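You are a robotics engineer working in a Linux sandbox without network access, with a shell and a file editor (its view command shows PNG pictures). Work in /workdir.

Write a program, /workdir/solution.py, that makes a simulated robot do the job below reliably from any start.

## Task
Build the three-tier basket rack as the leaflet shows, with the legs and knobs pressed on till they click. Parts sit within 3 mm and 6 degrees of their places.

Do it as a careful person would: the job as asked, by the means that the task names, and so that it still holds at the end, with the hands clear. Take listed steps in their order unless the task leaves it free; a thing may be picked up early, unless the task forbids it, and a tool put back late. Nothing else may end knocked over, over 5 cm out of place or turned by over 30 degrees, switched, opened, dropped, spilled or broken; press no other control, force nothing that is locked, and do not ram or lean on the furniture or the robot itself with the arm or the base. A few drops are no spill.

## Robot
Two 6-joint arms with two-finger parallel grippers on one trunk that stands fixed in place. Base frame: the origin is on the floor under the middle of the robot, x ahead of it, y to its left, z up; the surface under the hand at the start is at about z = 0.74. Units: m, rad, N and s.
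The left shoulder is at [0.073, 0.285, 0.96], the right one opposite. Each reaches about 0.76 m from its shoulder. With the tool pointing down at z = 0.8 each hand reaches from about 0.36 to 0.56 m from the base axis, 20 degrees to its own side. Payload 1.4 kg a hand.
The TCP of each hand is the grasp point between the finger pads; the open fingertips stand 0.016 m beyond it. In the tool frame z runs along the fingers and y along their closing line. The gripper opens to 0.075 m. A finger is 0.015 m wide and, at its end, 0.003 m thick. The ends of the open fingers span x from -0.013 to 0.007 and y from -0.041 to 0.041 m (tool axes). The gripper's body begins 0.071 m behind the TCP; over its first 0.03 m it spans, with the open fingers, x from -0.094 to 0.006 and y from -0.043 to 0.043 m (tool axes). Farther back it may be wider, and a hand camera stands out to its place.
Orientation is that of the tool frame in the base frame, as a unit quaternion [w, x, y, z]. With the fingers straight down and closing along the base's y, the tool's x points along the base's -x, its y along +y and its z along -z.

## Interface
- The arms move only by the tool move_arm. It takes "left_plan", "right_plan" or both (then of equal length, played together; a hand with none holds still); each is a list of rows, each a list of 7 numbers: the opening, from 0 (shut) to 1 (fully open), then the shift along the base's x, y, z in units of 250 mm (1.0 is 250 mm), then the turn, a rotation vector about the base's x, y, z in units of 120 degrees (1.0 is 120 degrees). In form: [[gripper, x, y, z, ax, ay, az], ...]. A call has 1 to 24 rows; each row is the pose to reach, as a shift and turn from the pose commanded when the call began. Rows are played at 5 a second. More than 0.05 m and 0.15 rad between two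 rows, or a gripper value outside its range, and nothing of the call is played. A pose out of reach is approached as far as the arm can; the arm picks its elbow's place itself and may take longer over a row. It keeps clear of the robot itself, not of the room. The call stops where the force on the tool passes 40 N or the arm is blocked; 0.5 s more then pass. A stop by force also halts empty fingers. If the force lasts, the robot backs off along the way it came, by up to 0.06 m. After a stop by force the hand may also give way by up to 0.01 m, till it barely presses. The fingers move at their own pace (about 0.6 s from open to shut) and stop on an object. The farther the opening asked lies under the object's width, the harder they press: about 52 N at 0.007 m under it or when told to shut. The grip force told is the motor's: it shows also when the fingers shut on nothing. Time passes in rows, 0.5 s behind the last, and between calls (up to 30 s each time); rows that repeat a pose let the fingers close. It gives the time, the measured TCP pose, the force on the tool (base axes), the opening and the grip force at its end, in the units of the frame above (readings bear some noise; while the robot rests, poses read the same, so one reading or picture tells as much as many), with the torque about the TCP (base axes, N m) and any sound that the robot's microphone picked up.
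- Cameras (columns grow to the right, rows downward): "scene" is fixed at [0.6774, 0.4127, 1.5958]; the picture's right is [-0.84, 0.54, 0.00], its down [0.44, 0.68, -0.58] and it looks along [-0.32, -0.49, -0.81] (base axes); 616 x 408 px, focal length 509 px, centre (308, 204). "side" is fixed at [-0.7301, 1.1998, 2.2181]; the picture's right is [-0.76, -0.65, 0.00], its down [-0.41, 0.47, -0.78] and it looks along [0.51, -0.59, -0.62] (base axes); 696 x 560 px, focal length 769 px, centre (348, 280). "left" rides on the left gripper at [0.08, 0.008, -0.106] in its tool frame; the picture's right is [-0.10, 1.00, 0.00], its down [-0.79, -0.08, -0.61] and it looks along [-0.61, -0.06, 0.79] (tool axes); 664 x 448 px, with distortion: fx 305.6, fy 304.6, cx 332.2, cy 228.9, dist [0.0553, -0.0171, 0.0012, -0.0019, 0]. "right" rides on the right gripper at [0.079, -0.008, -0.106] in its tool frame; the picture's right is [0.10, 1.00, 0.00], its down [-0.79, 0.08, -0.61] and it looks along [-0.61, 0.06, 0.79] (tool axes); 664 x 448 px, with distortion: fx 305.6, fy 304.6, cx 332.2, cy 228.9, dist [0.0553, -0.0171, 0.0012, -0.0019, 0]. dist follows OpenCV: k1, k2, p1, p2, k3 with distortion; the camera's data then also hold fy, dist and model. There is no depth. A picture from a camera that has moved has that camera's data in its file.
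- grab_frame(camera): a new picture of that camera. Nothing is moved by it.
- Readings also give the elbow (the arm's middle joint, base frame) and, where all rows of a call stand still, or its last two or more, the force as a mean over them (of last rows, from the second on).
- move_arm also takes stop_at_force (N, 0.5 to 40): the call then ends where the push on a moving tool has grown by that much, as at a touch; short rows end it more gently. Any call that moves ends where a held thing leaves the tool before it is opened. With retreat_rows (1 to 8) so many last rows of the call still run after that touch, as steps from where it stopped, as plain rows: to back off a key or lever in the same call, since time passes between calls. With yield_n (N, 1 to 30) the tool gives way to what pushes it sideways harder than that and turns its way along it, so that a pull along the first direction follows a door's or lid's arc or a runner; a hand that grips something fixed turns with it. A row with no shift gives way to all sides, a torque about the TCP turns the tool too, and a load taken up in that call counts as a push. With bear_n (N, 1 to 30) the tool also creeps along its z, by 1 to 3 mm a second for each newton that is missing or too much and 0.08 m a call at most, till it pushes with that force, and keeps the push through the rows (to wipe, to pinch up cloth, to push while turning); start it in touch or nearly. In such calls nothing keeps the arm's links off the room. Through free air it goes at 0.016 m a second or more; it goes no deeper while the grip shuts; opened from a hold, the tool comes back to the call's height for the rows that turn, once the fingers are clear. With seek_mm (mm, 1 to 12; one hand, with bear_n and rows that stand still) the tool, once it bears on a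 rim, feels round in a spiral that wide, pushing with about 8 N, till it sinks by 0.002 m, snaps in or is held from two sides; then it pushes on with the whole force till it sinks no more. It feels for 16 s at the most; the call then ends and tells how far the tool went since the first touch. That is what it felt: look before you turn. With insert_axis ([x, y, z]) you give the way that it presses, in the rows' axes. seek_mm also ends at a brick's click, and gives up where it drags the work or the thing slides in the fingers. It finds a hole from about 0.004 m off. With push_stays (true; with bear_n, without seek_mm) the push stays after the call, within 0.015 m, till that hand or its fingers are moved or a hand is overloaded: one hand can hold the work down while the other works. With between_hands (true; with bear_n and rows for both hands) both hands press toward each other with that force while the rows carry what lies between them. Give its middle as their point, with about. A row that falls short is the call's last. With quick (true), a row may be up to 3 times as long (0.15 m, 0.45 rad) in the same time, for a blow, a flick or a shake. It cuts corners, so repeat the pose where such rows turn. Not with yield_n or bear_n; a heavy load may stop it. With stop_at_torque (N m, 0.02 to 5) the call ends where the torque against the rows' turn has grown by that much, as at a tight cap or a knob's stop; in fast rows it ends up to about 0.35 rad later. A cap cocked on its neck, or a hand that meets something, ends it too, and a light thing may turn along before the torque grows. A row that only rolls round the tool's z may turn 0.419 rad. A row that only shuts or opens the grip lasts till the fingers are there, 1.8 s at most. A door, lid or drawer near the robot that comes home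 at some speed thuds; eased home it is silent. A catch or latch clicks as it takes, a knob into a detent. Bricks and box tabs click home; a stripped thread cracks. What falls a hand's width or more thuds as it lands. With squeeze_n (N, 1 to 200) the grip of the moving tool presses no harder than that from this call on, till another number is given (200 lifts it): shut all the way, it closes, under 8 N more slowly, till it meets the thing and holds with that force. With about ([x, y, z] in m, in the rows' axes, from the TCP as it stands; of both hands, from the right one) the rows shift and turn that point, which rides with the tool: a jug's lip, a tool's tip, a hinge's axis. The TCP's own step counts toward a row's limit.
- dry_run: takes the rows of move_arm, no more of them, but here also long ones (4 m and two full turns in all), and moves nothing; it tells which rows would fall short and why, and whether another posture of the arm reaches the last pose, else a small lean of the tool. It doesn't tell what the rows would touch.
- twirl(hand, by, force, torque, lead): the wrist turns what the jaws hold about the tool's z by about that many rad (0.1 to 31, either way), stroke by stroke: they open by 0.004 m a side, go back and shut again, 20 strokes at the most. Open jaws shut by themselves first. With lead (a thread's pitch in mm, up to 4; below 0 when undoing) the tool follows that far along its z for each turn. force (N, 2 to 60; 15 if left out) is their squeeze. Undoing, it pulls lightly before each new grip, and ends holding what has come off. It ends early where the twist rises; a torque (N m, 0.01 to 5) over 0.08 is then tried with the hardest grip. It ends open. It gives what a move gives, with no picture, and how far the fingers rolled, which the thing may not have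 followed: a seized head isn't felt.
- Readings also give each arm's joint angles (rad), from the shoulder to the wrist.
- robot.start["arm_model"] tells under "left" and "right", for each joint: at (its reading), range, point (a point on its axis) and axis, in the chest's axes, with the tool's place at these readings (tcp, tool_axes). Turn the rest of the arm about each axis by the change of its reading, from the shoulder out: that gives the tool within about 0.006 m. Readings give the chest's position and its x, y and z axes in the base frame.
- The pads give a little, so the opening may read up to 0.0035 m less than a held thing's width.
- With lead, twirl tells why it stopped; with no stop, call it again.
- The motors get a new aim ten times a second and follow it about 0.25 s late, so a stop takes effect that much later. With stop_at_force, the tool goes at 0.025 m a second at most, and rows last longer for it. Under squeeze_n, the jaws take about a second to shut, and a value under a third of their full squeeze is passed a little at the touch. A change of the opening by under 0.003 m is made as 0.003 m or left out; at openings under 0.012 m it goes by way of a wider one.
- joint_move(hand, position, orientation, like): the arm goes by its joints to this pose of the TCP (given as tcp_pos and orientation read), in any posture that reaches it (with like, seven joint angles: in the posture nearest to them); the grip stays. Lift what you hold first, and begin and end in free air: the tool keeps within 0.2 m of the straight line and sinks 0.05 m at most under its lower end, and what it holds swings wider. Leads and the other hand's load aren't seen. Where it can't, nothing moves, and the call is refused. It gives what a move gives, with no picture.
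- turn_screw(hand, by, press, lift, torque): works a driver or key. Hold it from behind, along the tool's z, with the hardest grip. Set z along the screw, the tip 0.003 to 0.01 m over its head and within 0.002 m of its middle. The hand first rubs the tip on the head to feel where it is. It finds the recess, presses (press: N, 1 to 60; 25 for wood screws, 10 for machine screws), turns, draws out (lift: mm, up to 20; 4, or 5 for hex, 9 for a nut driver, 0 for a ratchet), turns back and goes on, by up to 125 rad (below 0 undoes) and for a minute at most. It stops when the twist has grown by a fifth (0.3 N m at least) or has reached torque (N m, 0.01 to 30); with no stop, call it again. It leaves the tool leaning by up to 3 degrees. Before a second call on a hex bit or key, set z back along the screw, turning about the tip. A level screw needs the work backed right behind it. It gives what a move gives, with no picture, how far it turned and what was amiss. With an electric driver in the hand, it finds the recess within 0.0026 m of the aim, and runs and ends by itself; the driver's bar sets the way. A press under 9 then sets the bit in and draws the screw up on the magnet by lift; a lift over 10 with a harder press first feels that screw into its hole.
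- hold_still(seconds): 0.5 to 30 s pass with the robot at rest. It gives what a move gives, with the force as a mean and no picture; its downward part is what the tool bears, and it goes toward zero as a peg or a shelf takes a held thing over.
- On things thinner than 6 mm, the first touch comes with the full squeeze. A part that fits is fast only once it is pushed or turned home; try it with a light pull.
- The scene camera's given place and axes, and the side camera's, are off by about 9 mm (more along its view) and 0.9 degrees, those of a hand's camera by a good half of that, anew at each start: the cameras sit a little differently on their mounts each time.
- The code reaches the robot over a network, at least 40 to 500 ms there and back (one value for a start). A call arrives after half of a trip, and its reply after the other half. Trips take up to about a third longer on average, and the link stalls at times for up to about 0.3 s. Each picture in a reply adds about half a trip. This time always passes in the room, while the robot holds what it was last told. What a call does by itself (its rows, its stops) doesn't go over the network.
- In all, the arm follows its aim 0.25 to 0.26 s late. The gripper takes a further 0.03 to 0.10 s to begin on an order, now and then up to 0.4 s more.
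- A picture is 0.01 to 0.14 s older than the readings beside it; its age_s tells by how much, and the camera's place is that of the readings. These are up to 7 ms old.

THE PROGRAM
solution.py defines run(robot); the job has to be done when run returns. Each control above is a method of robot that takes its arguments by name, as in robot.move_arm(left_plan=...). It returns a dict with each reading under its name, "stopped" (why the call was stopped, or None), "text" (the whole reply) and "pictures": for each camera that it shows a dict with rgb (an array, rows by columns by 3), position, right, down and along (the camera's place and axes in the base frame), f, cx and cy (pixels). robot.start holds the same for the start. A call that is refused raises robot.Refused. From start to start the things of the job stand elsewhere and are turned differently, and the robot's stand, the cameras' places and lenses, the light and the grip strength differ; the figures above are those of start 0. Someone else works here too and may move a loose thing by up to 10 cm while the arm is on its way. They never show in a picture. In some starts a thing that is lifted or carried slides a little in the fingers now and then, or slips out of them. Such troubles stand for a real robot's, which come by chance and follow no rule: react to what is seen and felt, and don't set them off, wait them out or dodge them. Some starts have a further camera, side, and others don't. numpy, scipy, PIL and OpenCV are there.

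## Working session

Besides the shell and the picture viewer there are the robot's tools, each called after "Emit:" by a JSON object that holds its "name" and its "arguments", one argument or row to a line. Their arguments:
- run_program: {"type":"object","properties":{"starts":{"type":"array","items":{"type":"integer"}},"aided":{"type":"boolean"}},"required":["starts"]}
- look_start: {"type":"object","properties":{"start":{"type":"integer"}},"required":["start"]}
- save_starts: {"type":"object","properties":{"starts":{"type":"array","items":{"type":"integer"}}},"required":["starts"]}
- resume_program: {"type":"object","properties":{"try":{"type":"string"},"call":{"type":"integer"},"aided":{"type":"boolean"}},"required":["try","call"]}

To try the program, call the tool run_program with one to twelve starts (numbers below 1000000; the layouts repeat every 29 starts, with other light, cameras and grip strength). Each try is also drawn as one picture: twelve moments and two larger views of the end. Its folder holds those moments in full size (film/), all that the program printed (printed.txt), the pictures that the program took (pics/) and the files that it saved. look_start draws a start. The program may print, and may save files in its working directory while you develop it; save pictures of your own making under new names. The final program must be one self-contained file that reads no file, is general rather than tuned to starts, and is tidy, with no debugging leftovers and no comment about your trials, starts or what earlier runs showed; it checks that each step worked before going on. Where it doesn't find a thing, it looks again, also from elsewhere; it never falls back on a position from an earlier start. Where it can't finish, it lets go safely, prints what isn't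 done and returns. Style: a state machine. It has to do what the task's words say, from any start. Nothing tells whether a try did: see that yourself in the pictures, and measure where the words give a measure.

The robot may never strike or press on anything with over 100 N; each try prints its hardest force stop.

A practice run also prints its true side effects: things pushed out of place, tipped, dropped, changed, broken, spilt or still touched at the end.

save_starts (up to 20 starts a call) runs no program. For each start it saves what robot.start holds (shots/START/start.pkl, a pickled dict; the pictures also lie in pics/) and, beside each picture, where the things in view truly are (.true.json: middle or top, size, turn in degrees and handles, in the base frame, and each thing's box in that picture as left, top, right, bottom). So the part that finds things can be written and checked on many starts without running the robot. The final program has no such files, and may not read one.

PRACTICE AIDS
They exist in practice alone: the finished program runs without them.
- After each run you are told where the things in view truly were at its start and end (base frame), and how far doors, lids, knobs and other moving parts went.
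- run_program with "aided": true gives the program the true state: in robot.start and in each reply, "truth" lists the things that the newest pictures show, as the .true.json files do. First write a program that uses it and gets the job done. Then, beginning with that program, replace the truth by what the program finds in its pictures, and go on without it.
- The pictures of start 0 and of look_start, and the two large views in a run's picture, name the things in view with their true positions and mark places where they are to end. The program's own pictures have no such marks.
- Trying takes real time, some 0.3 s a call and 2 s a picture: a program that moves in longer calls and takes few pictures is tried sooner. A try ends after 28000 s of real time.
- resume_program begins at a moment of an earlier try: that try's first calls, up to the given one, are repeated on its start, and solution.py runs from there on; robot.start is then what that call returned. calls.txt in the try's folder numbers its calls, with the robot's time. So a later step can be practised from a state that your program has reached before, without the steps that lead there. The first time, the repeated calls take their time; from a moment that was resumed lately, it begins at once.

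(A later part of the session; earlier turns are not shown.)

```bash
cd /workdir && ls -la . src runs && wc -l src/*.py && cat src/a_geom.py src/b_shape.py src/c_parts.py
```

```text
.:
total 1048
drwxr-xr-x  8 agent agent   4096 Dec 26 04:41 .
drwxr-xr-x 22 root  root    4096 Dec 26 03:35 ..
-rw-r--r--  1 agent agent 331962 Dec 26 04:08 armdata.pkl
-rw-r--r--  1 agent agent 513617 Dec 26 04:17 armdata2.pkl
-rw-r--r--  1 agent agent   1818 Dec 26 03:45 base.py
-rw-r--r--  1 agent agent   1752 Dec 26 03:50 base2.py
-rw-r--r--  1 agent agent   1542 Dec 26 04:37 cal5.py
-rw-r--r--  1 agent agent   2360 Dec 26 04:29 dimfit.py
-rw-r--r--  1 agent agent    995 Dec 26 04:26 dv.py
-rw-r--r--  1 agent agent   1386 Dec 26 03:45 e1.py
-rw-r--r--  1 agent agent    791 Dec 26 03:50 e2.py
-rw-r--r--  1 agent agent   2228 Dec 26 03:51 e3.py
-rw-r--r--  1 agent agent    662 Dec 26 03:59 e4.py
-rw-r--r--  1 agent agent   2136 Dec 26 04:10 e5.py
-rw-r--r--  1 agent agent   2045 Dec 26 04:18 e6.py
-rw-r--r--  1 agent agent   3906 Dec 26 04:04 fing.py
-rw-r--r--  1 agent agent   1519 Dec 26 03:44 kin.py
-rw-r--r--  1 agent agent    622 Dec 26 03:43 mont.py
-rw-r--r--  1 agent agent   9402 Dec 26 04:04 mounts.pkl
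drwxr-xr-x  2 agent agent   4096 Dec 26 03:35 pics
drwxr-xr-x 14 agent agent   4096 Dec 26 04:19 runs
drwxr-xr-x 31 agent agent   4096 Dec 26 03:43 shots
-rw-r--r--  1 agent agent   7155 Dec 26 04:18 solution.py
drwxr-xr-x  2 agent agent   4096 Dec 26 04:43 src
drwxr-xr-x  3 agent agent   4096 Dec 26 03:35 start0
-rw-r--r--  1 agent agent    784 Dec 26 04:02 t1.py
-rw-r--r--  1 agent agent   1874 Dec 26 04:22 t10.py
-rw-r--r--  1 agent agent   1269 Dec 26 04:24 t11.py
-rw-r--r--  1 agent agent   1117 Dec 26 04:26 t12.py
-rw-r--r--  1 agent agent   1369 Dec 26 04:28 t13.py
-rw-r--r--  1 agent agent    502 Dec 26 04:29 t14.py
-rw-r--r--  1 agent agent   1689 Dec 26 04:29 t15.py
-rw-r--r--  1 agent agent    792 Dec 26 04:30 t16.py
-rw-r--r--  1 agent agent    777 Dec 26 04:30 t17.py
-rw-r--r--  1 agent agent   1123 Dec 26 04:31 t18.py
-rw-r--r--  1 agent agent   1079 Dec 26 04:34 t19.py
-rw-r--r--  1 agent agent   1985 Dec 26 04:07 t2.py
-rw-r--r--  1 agent agent    184 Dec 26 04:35 t20.py
-rw-r--r--  1 agent agent    870 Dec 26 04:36 t21.py
-rw-r--r--  1 agent agent   2062 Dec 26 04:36 t22.py
-rw-r--r--  1 agent agent    926 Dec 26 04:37 t23.py
-rw-r--r--  1 agent agent   1119 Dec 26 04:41 t24.py
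-rw-r--r--  1 agent agent    645 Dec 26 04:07 t3.py
-rw-r--r--  1 agent agent   1451 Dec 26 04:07 t4.py
-rw-r--r--  1 agent agent    387 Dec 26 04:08 t5.py
-rw-r--r--  1 agent agent   1083 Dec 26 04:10 t6.py
-rw-r--r--  1 agent agent    675 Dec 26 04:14 t7.py
-rw-r--r--  1 agent agent   3174 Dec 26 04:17 t8.py
-rw-r--r--  1 agent agent   1120 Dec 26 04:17 t9.py
drwxr-xr-x  2 agent agent   4096 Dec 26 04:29 tmp
-rw-r--r--  1 agent agent   1589 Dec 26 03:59 tri.py
-rw-r--r--  1 agent agent   7194 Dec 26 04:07 vis0.py

runs:
total 56
drwxr-xr-x 14 agent agent 4096 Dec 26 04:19 .
drwxr-xr-x  8 agent agent 4096 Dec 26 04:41 ..
drwxr-xr-x  4 agent agent 4096 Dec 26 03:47 003_start0
drwxr-xr-x  4 agent agent 4096 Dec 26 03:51 004_start1
drwxr-xr-x  4 agent agent 4096 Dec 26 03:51 004_start2
drwxr-xr-x  4 agent agent 4096 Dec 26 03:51 004_start3
drwxr-xr-x  4 agent agent 4096 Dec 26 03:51 004_start4
drwxr-xr-x  4 agent agent 4096 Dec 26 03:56 005_start13
drwxr-xr-x  4 agent agent 4096 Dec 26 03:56 005_start20
drwxr-xr-x  4 agent agent 4096 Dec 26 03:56 005_start4
drwxr-xr-x  4 agent agent 4096 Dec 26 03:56 005_start7
drwxr-xr-x  4 agent agent 4096 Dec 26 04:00 006_start7
drwxr-xr-x  4 agent agent 4096 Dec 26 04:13 007_start0
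drwxr-xr-x  4 agent agent 4096 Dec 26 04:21 008_start0

src:
total 112
drwxr-xr-x 2 agent agent  4096 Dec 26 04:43 .
drwxr-xr-x 8 agent agent  4096 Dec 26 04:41 ..
-rw-r--r-- 1 agent agent  2509 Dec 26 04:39 a_geom.py
-rw-r--r-- 1 agent agent  7493 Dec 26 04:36 b_shape.py
-rw-r--r-- 1 agent agent  6327 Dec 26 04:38 c_parts.py
-rw-r--r-- 1 agent agent 15025 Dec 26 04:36 d_vision.py
-rw-r--r-- 1 agent agent 11112 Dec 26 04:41 e_arm.py
-rw-r--r-- 1 agent agent  5588 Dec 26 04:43 f_kinds.py
-rw-r--r-- 1 agent agent  7638 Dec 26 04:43 g_find.py
-rw-r--r-- 1 agent agent  4648 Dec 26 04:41 h_world.py
-rw-r--r-- 1 agent agent 11920 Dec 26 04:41 i_plan.py
-rw-r--r-- 1 agent agent  4611 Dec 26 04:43 j_rig.py
-rw-r--r-- 1 agent agent  9488 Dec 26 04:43 k_scout.py
   97 src/a_geom.py
  147 src/b_shape.py
  137 src/c_parts.py
  292 src/d_vision.py
  212 src/e_arm.py
  103 src/f_kinds.py
  145 src/g_find.py
   92 src/h_world.py
  222 src/i_plan.py
  107 src/j_rig.py
  184 src/k_scout.py
 1738 total
import math

import cv2
import numpy as np
from scipy import ndimage
from scipy.spatial import ConvexHull
from scipy.spatial.distance import cdist
from scipy.spatial.transform import Rotation

cv2.setNumThreads(1)
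MM = 0.001
DEG = math.pi / 180
EX, EY, EZ = np.eye(3)


# ---------------------------------------------------------------- geometry

def unit(v):
    return v / np.maximum(np.linalg.norm(v, axis=-1, keepdims=True), 1e-12)


def cross(a, b):
    a, b = np.asarray(a), np.asarray(b)
    return np.stack([a[..., 1] * b[..., 2] - a[..., 2] * b[..., 1], a[..., 2] * b[..., 0] - a[..., 0] * b[..., 2],
                     a[..., 0] * b[..., 1] - a[..., 1] * b[..., 0]], -1)


def rot(v):
    """Rotation matrix of a rotation vector."""
    x, y, z = v
    angle = math.sqrt(x * x + y * y + z * z)
    if angle < 1e-12:
        return np.eye(3)
    k = np.array([[0, -z, y], [z, 0, -x], [-y, x, 0]]) / angle
    return np.eye(3) + math.sin(angle) * k + (1 - math.cos(angle)) * k @ k


def rotvec(r):
    """Rotation vector of a rotation matrix."""
    v = np.array([r[2, 1] - r[1, 2], r[0, 2] - r[2, 0], r[1, 0] - r[0, 1]]) / 2
    s, c = math.sqrt(v @ v), (r[0, 0] + r[1, 1] + r[2, 2] - 1) / 2
    if s < 1e-6:
        return v if c > 0 else Rotation.from_matrix(r).as_rotvec()
    return v * (math.atan2(s, c) / s)


def pose(p=(0, 0, 0), r=None):
    t = np.eye(4)
    t[:3, 3] = p
    if r is not None:
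        t[:3, :3] = r
    return t


def flat_pose(x, y, z, yaw):
    return pose((x, y, z), rot(EZ * yaw))


def inv(t):
    return pose(-t[:3, :3].T @ t[:3, 3], t[:3, :3].T)


def apply(t, points):
    return np.asarray(points) @ t[:3, :3].T + t[:3, 3]


def nudge(t, d):
    """Pose t shifted by d[:3] and turned about its own origin by d[3:], both in its parent's axes."""
    return pose(t[:3, 3] + d[:3], rot(d[3:]) @ t[:3, :3])


def gap(a, b):
    """The nudge that takes pose b to pose a."""
    return np.concatenate([a[:3, 3] - b[:3, 3], rotvec(a[:3, :3] @ b[:3, :3].T)])


def yaw_of(t):
    return math.atan2(t[1, 0], t[0, 0])


def wrap(angle, period=2 * math.pi):
    return (angle + period / 2) % period - period / 2


def angle_between(a, b):
    return math.atan2(np.linalg.norm(cross(a, b)), np.dot(a, b))


def turn_onto(a, b):
    """The least rotation that takes direction a to direction b."""
    return rot(unit(cross(a, b)) * angle_between(a, b))


def quaternion_pose(position, q):
    return pose(position, Rotation.from_quat([q[1], q[2], q[3], q[0]]).as_matrix())


# ---------------------------------------------------------------- shapes

def ring(x, y, z, radius, count=16):
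    a = np.arange(count) * 2 * math.pi / count
    return np.stack([x + radius * np.cos(a), y + radius * np.sin(a), np.full(count, float(z))], 1)


class Shape:
    """A union of convex solids, upright cylinders and domes, with sample points on its edges (sizes in mm)."""

    def __init__(self, step=2.0):
        self.step = step
        self.hulls, self.cylinders, self.domes, self.pieces = [], [], [], []
        self.points, self.tangents, self.limbs = [], [], []

    def line(self, a, b):
        a, b = np.array(a, float), np.array(b, float)
        n = int(np.linalg.norm(b - a) / self.step)
        for k in range(n):
            self.points.append(a + (b - a) * (k + 0.5) / n)
            self.tangents.append(unit(b - a))

    def circle(self, x, y, z, radius):
        n = int(2 * math.pi * radius / self.step * 1.3)
        for a in np.arange(n) * 2 * math.pi / n:
            self.points.append([x + radius * math.cos(a), y + radius * math.sin(a), z])
            self.tangents.append([-math.sin(a), math.cos(a), 0])

    def hull(self, corners):
        corners = np.array(corners, float)
        planes = ConvexHull(corners).equations
        self.hulls.append(planes[np.unique(planes.round(4), axis=0, return_index=True)[1]])
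        self.pieces.append(corners * MM)

    def prism(self, near, far, edges=True):
        self.hull(list(near) + list(far))
        for k in range(len(near) if edges else 0):
            self.line(near[k - 1], near[k])
            self.line(far[k - 1], far[k])
            self.line(near[k], far[k])

    def box(self, xs, ys, zs, edges=True):
        plan = [(xs[0], ys[0]), (xs[1], ys[0]), (xs[1], ys[1]), (xs[0], ys[1])]
        self.prism([(x, y, zs[0]) for x, y in plan], [(x, y, zs[1]) for x, y in plan], edges)

    def cylinder(self, x, y, zs, radius, rims=(True, True)):
        self.cylinders.append((x, y, zs[0], zs[1], radius))
        self.pieces.append(np.vstack([ring(x, y, z, radius) for z in zs]) * MM)
        n = int((zs[1] - zs[0]) / self.step * 1.3)
        self.limbs += [(x, y, zs[0] + (zs[1] - zs[0]) * (k + 0.5) / n, radius) for k in range(n)]
        for z, rim in zip(zs, rims):
            if rim:
                self.circle(x, y, z, radius)

    def dome(self, z, radius, height):
        """An ellipsoid on the z axis."""
        self.domes.append((np.array([0, 0, z]) * MM, np.array([radius, radius, height]) * MM))
        self.pieces.append(np.vstack([ring(0, 0, z + height * math.sin(a), radius * math.cos(a))
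                                      for a in np.arange(0, 81, 20) * DEG]) * MM)

    def finish(self):
        most = max([len(h) for h in self.hulls], default=0)
        self.hulls = np.array([np.vstack([h] + [h[:1]] * (most - len(h))) * [1, 1, 1, MM] for h in self.hulls])
        self.cylinders = np.array(self.cylinders, float).reshape(-1, 5) * MM
        self.points = np.array(self.points, float).reshape(-1, 3) * MM
        self.tangents = np.array(self.tangents, float).reshape(-1, 3)
        self.limbs = np.array(self.limbs, float).reshape(-1, 4) * MM
        self.corners = np.vstack(self.pieces)
        self.low, self.high = self.corners.min(0), self.corners.max(0)
        self.middle = (self.low + self.high) / 2
        self.radius = np.linalg.norm(self.high - self.middle)
        return self

    def edges(self, eye):
        """Points and tangents of the sharp edges, and of the round surfaces' outlines as seen from eye."""
        points, tangents = [self.points], [self.tangents]
        if len(self.limbs):
            axis, radius = self.limbs[:, :3], self.limbs[:, 3:]
            to_eye = (eye - axis) * [1, 1, 0]
            cos = np.minimum(radius / np.maximum(np.linalg.norm(to_eye, axis=1, keepdims=True), 1e-6), 1)
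            for side in (-1, 1):
                points.append(axis + radius * (unit(to_eye) * cos + side * cross(EZ, unit(to_eye)) * np.sqrt(1 - cos ** 2)))
                tangents.append(np.tile(EZ, (len(axis), 1)))
        for centre, radii in self.domes:
            to_eye = (eye - centre) / radii
            cos, around = min(1 / np.linalg.norm(to_eye), 1), ring(0, 0, 0, 1, 70) @ turn_onto(EZ, to_eye).T
            points.append(centre + (unit(to_eye) * cos + around * math.sqrt(1 - cos * cos)) * radii)
            tangents.append(unit(cross(to_eye, around) * radii))
        return np.vstack(points), np.vstack(tangents)

    def in_sight(self, eye):
        """The edge points and tangents that the shape itself doesn't hide from eye."""
        points, tangents = self.edges(eye)
        ok = self.hit(eye, points - eye) > 1 - 0.0005 / np.linalg.norm(points - eye, axis=1)
        return points[ok], tangents[ok]

    def hit(self, eye, rays):
        """For each ray eye + t * ray, the least t at which it meets the shape (inf for none)."""
        first = np.full(len(rays), np.inf)
        to_middle = self.middle - eye
        miss = to_middle @ to_middle - (rays @ to_middle) ** 2 / (rays * rays).sum(1)
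        near = np.flatnonzero(miss < self.radius ** 2)
        if not len(near):
            return first
        d = rays[near]
        best = np.full(len(d), np.inf)
        with np.errstate(divide="ignore", invalid="ignore"):
            for planes in self.hulls:
                rate = planes[:, :3] @ d.T
                t = -(planes[:, :3] @ eye + planes[:, 3])[:, None] / rate
                enter, leave = np.where(rate < 0, t, 0).max(0), np.where(rate > 0, t, np.inf).min(0)
                best = np.where(enter < leave, np.minimum(best, enter), best)
            a = d[:, 0] ** 2 + d[:, 1] ** 2
            for x, y, z0, z1, radius in self.cylinders:
                ox, oy = eye[0] - x, eye[1] - y
                b = d[:, 0] * ox + d[:, 1] * oy
                root = np.sqrt(b * b - a * (ox * ox + oy * oy - radius * radius))
                t0, t1 = (z0 - eye[2]) / d[:, 2], (z1 - eye[2]) / d[:, 2]
                enter = np.maximum(np.maximum((-b - root) / a, np.minimum(t0, t1)), 0)
                leave = np.minimum((-b + root) / a, np.maximum(t0, t1))
                best = np.where(enter < leave, np.minimum(best, enter), best)
            for centre, radii in self.domes:
                o, e = (eye - centre) / radii, d / radii
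                a, b = (e * e).sum(1), e @ o
                best = np.fmin(best, (-b - np.sqrt(b * b - a * (o @ o - 1))) / a)
        first[near] = best
        return first

    def distance(self, points):
        """About how far each point lies outside the shape (below 0 inside)."""
        best = np.full(len(points), np.inf)
        for planes in self.hulls:
            depth = planes[:, :3] @ points.T + planes[:, 3:]
            most = depth.max(0)
            if len(planes) == 6:
                most = np.where(most > 0, np.sqrt((np.maximum(depth, 0) ** 2).sum(0)), most)
            best = np.minimum(best, most)
        for x, y, z0, z1, radius in self.cylinders:
            across = np.hypot(points[:, 0] - x, points[:, 1] - y) - radius
            along = np.maximum(z0 - points[:, 2], points[:, 2] - z1)
            best = np.minimum(best, np.where((across > 0) & (along > 0), np.hypot(across, along),
                                             np.maximum(across, along)))
        for centre, radii in self.domes:
            best = np.minimum(best, (np.linalg.norm((points - centre) / radii, axis=1) - 1) * radii[2])
        return best




# ---------------------------------------------------------------- the parts

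TABLE = 0.74
HOLED = ("green", "yellow", "red", "blue", "black")
COLOURS = {  # tests on light, blueness, redness, and on the first two against the bench nearby
    "green": lambda light, blue, red, lift, tint: [(-red - 0.16) / 0.1, (0.2 - blue - red * 0.2) / 0.1],
    "red": lambda light, blue, red, lift, tint: [(red - 0.45) / 0.15],
    "yellow": lambda light, blue, red, lift, tint: [(-blue - 0.5) / 0.2, (0.42 - red) / 0.08, (red + 0.1) / 0.08,
                                                    (-blue - 2.6 * red) / 0.1],
    "blue": lambda light, blue, red, lift, tint: [(blue - 0.45) / 0.15],
    "wood": lambda light, blue, red, lift, tint: [(-blue - 0.13) / 0.06, (red - 0.07) / 0.04, (0.5 - red) / 0.08,
                                                  (blue + 3.2 * red) / 0.08, (-blue - 0.6 * red) / 0.08],
    "black": lambda light, blue, red, lift, tint: [(2.4 * np.clip(blue, 0, 0.25) - light - 0.85) / 0.2, (blue + 0.24) / 0.08,
                                                   (0.5 - blue) / 0.1, (0.21 - np.abs(red + 0.03)) / 0.06],
    "white": lambda light, blue, red, lift, tint: [(tint - 0.032) / 0.02 + lift / 0.16, (0.16 - blue) / 0.03,
                                                   (0.085 - np.abs(red)) / 0.03, (light + 0.55) / 0.15,
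                                                   (tint + 0.04) / 0.03],
    "bench": lambda light, blue, red, lift, tint: [(0.04 - np.abs(tint)) / 0.015, (0.05 - np.abs(red)) / 0.02,
                                                   (light + 0.7) / 0.15],
}


def basket_shape(post=10.9, deck=41.5, stud=5.4, top=53.6, wx=94.55, wy=64.55, wall=3.1, rim=41.9, floor=5.9):
    s = Shape(2.5)
    for i in (-1, 1):
        for j in (-1, 1):
            s.cylinder(i * 90, j * 60, (0, deck), post)
            s.cylinder(i * 90, j * 60, (deck, top - 1.2), stud)
            s.cylinder(i * 90, j * 60, (top - 1.2, top), stud - 1.2, (False, True))
        s.box((-90, 90), (i * wy, i * (wy - wall)), (1.8, rim))
        s.box((i * wx, i * (wx - wall)), (-60, 60), (1.8, rim))
        s.box((-5, 5), (i * 56, i * 62), (floor, 39), edges=False)
    s.box((wall - wx, wx - wall), (wall - wy, wy - wall), (1.8, floor))
    return s.finish()


def leg_shape(radius=10.0, body=59.7, stud=5.5, top=71.7, bevel=1.2):
    s = Shape(1.5)
    s.cylinder(0, 0, (0, body), radius)
    s.cylinder(0, 0, (body, top - bevel), stud, (True, False))
    s.cylinder(0, 0, (top - bevel, top), stud - bevel, (False, True))
    return s.finish()


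def knob_shape(radius=10.8, side=16.0, top=24.0):
    s = Shape(1.0)
    s.cylinder(0, 0, (0, side), radius, (True, False))
    s.dome(side, radius, top - side)
    return s.finish()


def divider_shape(half=60.6, thick=1.5, top=34.0, tab=46.0, tab_foot=22.0, tab_top=16.0):
    s = Shape(2.0)
    s.box((-half, half), (-thick, thick), (0, top), edges=False)
    grip = [(-tab_foot, top), (tab_foot, top), (tab_top, tab), (-tab_top, tab)]
    s.prism(*[[(x, y, z) for x, z in grip] for y in (-thick, thick)], edges=False)
    side = [(half, 0), (half, top), (tab_foot, top), (tab_top, tab)]
    outline = side + [(-x, z) for x, z in side[::-1]]
    for k, (x, z) in enumerate(outline):
        for y in (-thick, thick):
            s.line((x, y, z), (outline[k - 1][0], y, outline[k - 1][1]))
        s.line((x, -thick, z), (x, thick, z))
    return s.finish()


def holder_shape(half=67.8, wide=50.0, base=7.6, pitch=36.0, pocket=6.9, top=21.7, length=66.5):
    s = Shape(2.5)
    s.box((-half, half), (-wide, wide), (0, base))
    for y in (-pitch, 0, pitch):
        s.box((-length, length), (y - pocket, y + pocket), (base, top))
    return s.finish()


def cup_shape(half=29.0, deep=18.0, wall=3.0, rim=36.8, top=44.6, reach=25.1, lip=3.0, low=25.8, under=41.6):
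    s = Shape(2.0)
    s.box((-half, half), (-deep, wall - deep), (0, rim), edges=False)
    s.box((-half, half), (deep - wall, deep), (0, top), edges=False)
    for i in (-1, 1):
        s.box((i * half, i * (half - wall)), (-deep, deep), (0, rim), edges=False)
    s.box((-half, half), (-deep, deep), (0, wall), edges=False)
    s.box((-half, half), (deep - wall, reach), (under, top), edges=False)
    s.box((-half, half), (reach - lip, reach), (low, top), edges=False)
    side = [(-deep, rim), (-deep, 0), (deep, 0), (deep, under), (reach - lip, under), (reach - lip, low), (reach, low),
            (reach, top), (deep - wall, top), (deep - wall, rim)]
    for k, (y, z) in enumerate(side):
        for x in (-half, half):
            s.line((x, y, z), (x, *side[k - 1]))
        s.line((-half, y, z), (half, y, z)) if k < 9 else None
    inner = half - wall
    s.line((-inner, wall - deep, rim), (inner, wall - deep, rim))
    for x in (-inner, inner):
        s.line((x, wall - deep, rim), (x, deep - wall, rim))
    return s.finish()


# z, back, front, inner and outer face of a finger whose pad lies at y = 0 (tool axes, mm)
FINGER = np.array([(-62, -78.0, 7.7, 4.1, 26.2), (-50, -65.0, 7.56, 2.9, 21.28), (-40, -54.0, 7.45, 1.95, 17.18),
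                   (-30, -43.25, 7.34, 1.0, 13.09), (-20, -32.65, 7.23, 0, 8.99), (-13, -28.15, 7.15, 0, 6.24),
                   (-5, -23.05, 7.07, 0, 4.84), (3, -17.75, 6.98, 0, 3.5), (10, -11.35, 6.9, 0, 2.31),
                   (13.6, -8.2, 6.75, 0, 1.7)])


def finger_shape(side):
    s = Shape(1.0)
    cuts = [[(x, side * y, z) for x, y in ((back, inner), (back, outer), (front, outer), (front, inner))]
            for z, back, front, inner, outer in FINGER]
    for k, (near, far) in enumerate(zip(cuts, cuts[1:])):
        s.prism(near, far, edges=False)
        if 0 < k < 8:
            s.line(near[2], far[2])
        if k > 3:
            s.line(near[0], far[0])
    s.line(cuts[-1][2], cuts[-1][3])
    return s.finish()


def palm_shape():
    s = Shape()
    for y in range(-52, 52, 13):
        s.box((-92, 9), (y, y + 13), (-100, -62), edges=False)
    return s.finish()


def trunk_shape():
    s = Shape(50)
    s.box((-130, 170), (-440, 440), (760, 835), edges=False)
    s.cylinder(-50, 0, (830, 1600), 55)
    for side in (-1, 1):
        s.cylinder(60, side * 300, (830, 1000), 55)
    return s.finish()


FINGERS = {side: finger_shape(side) for side in (-1, 1)}
PALM = palm_shape()
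TRUNK = trunk_shape()
```

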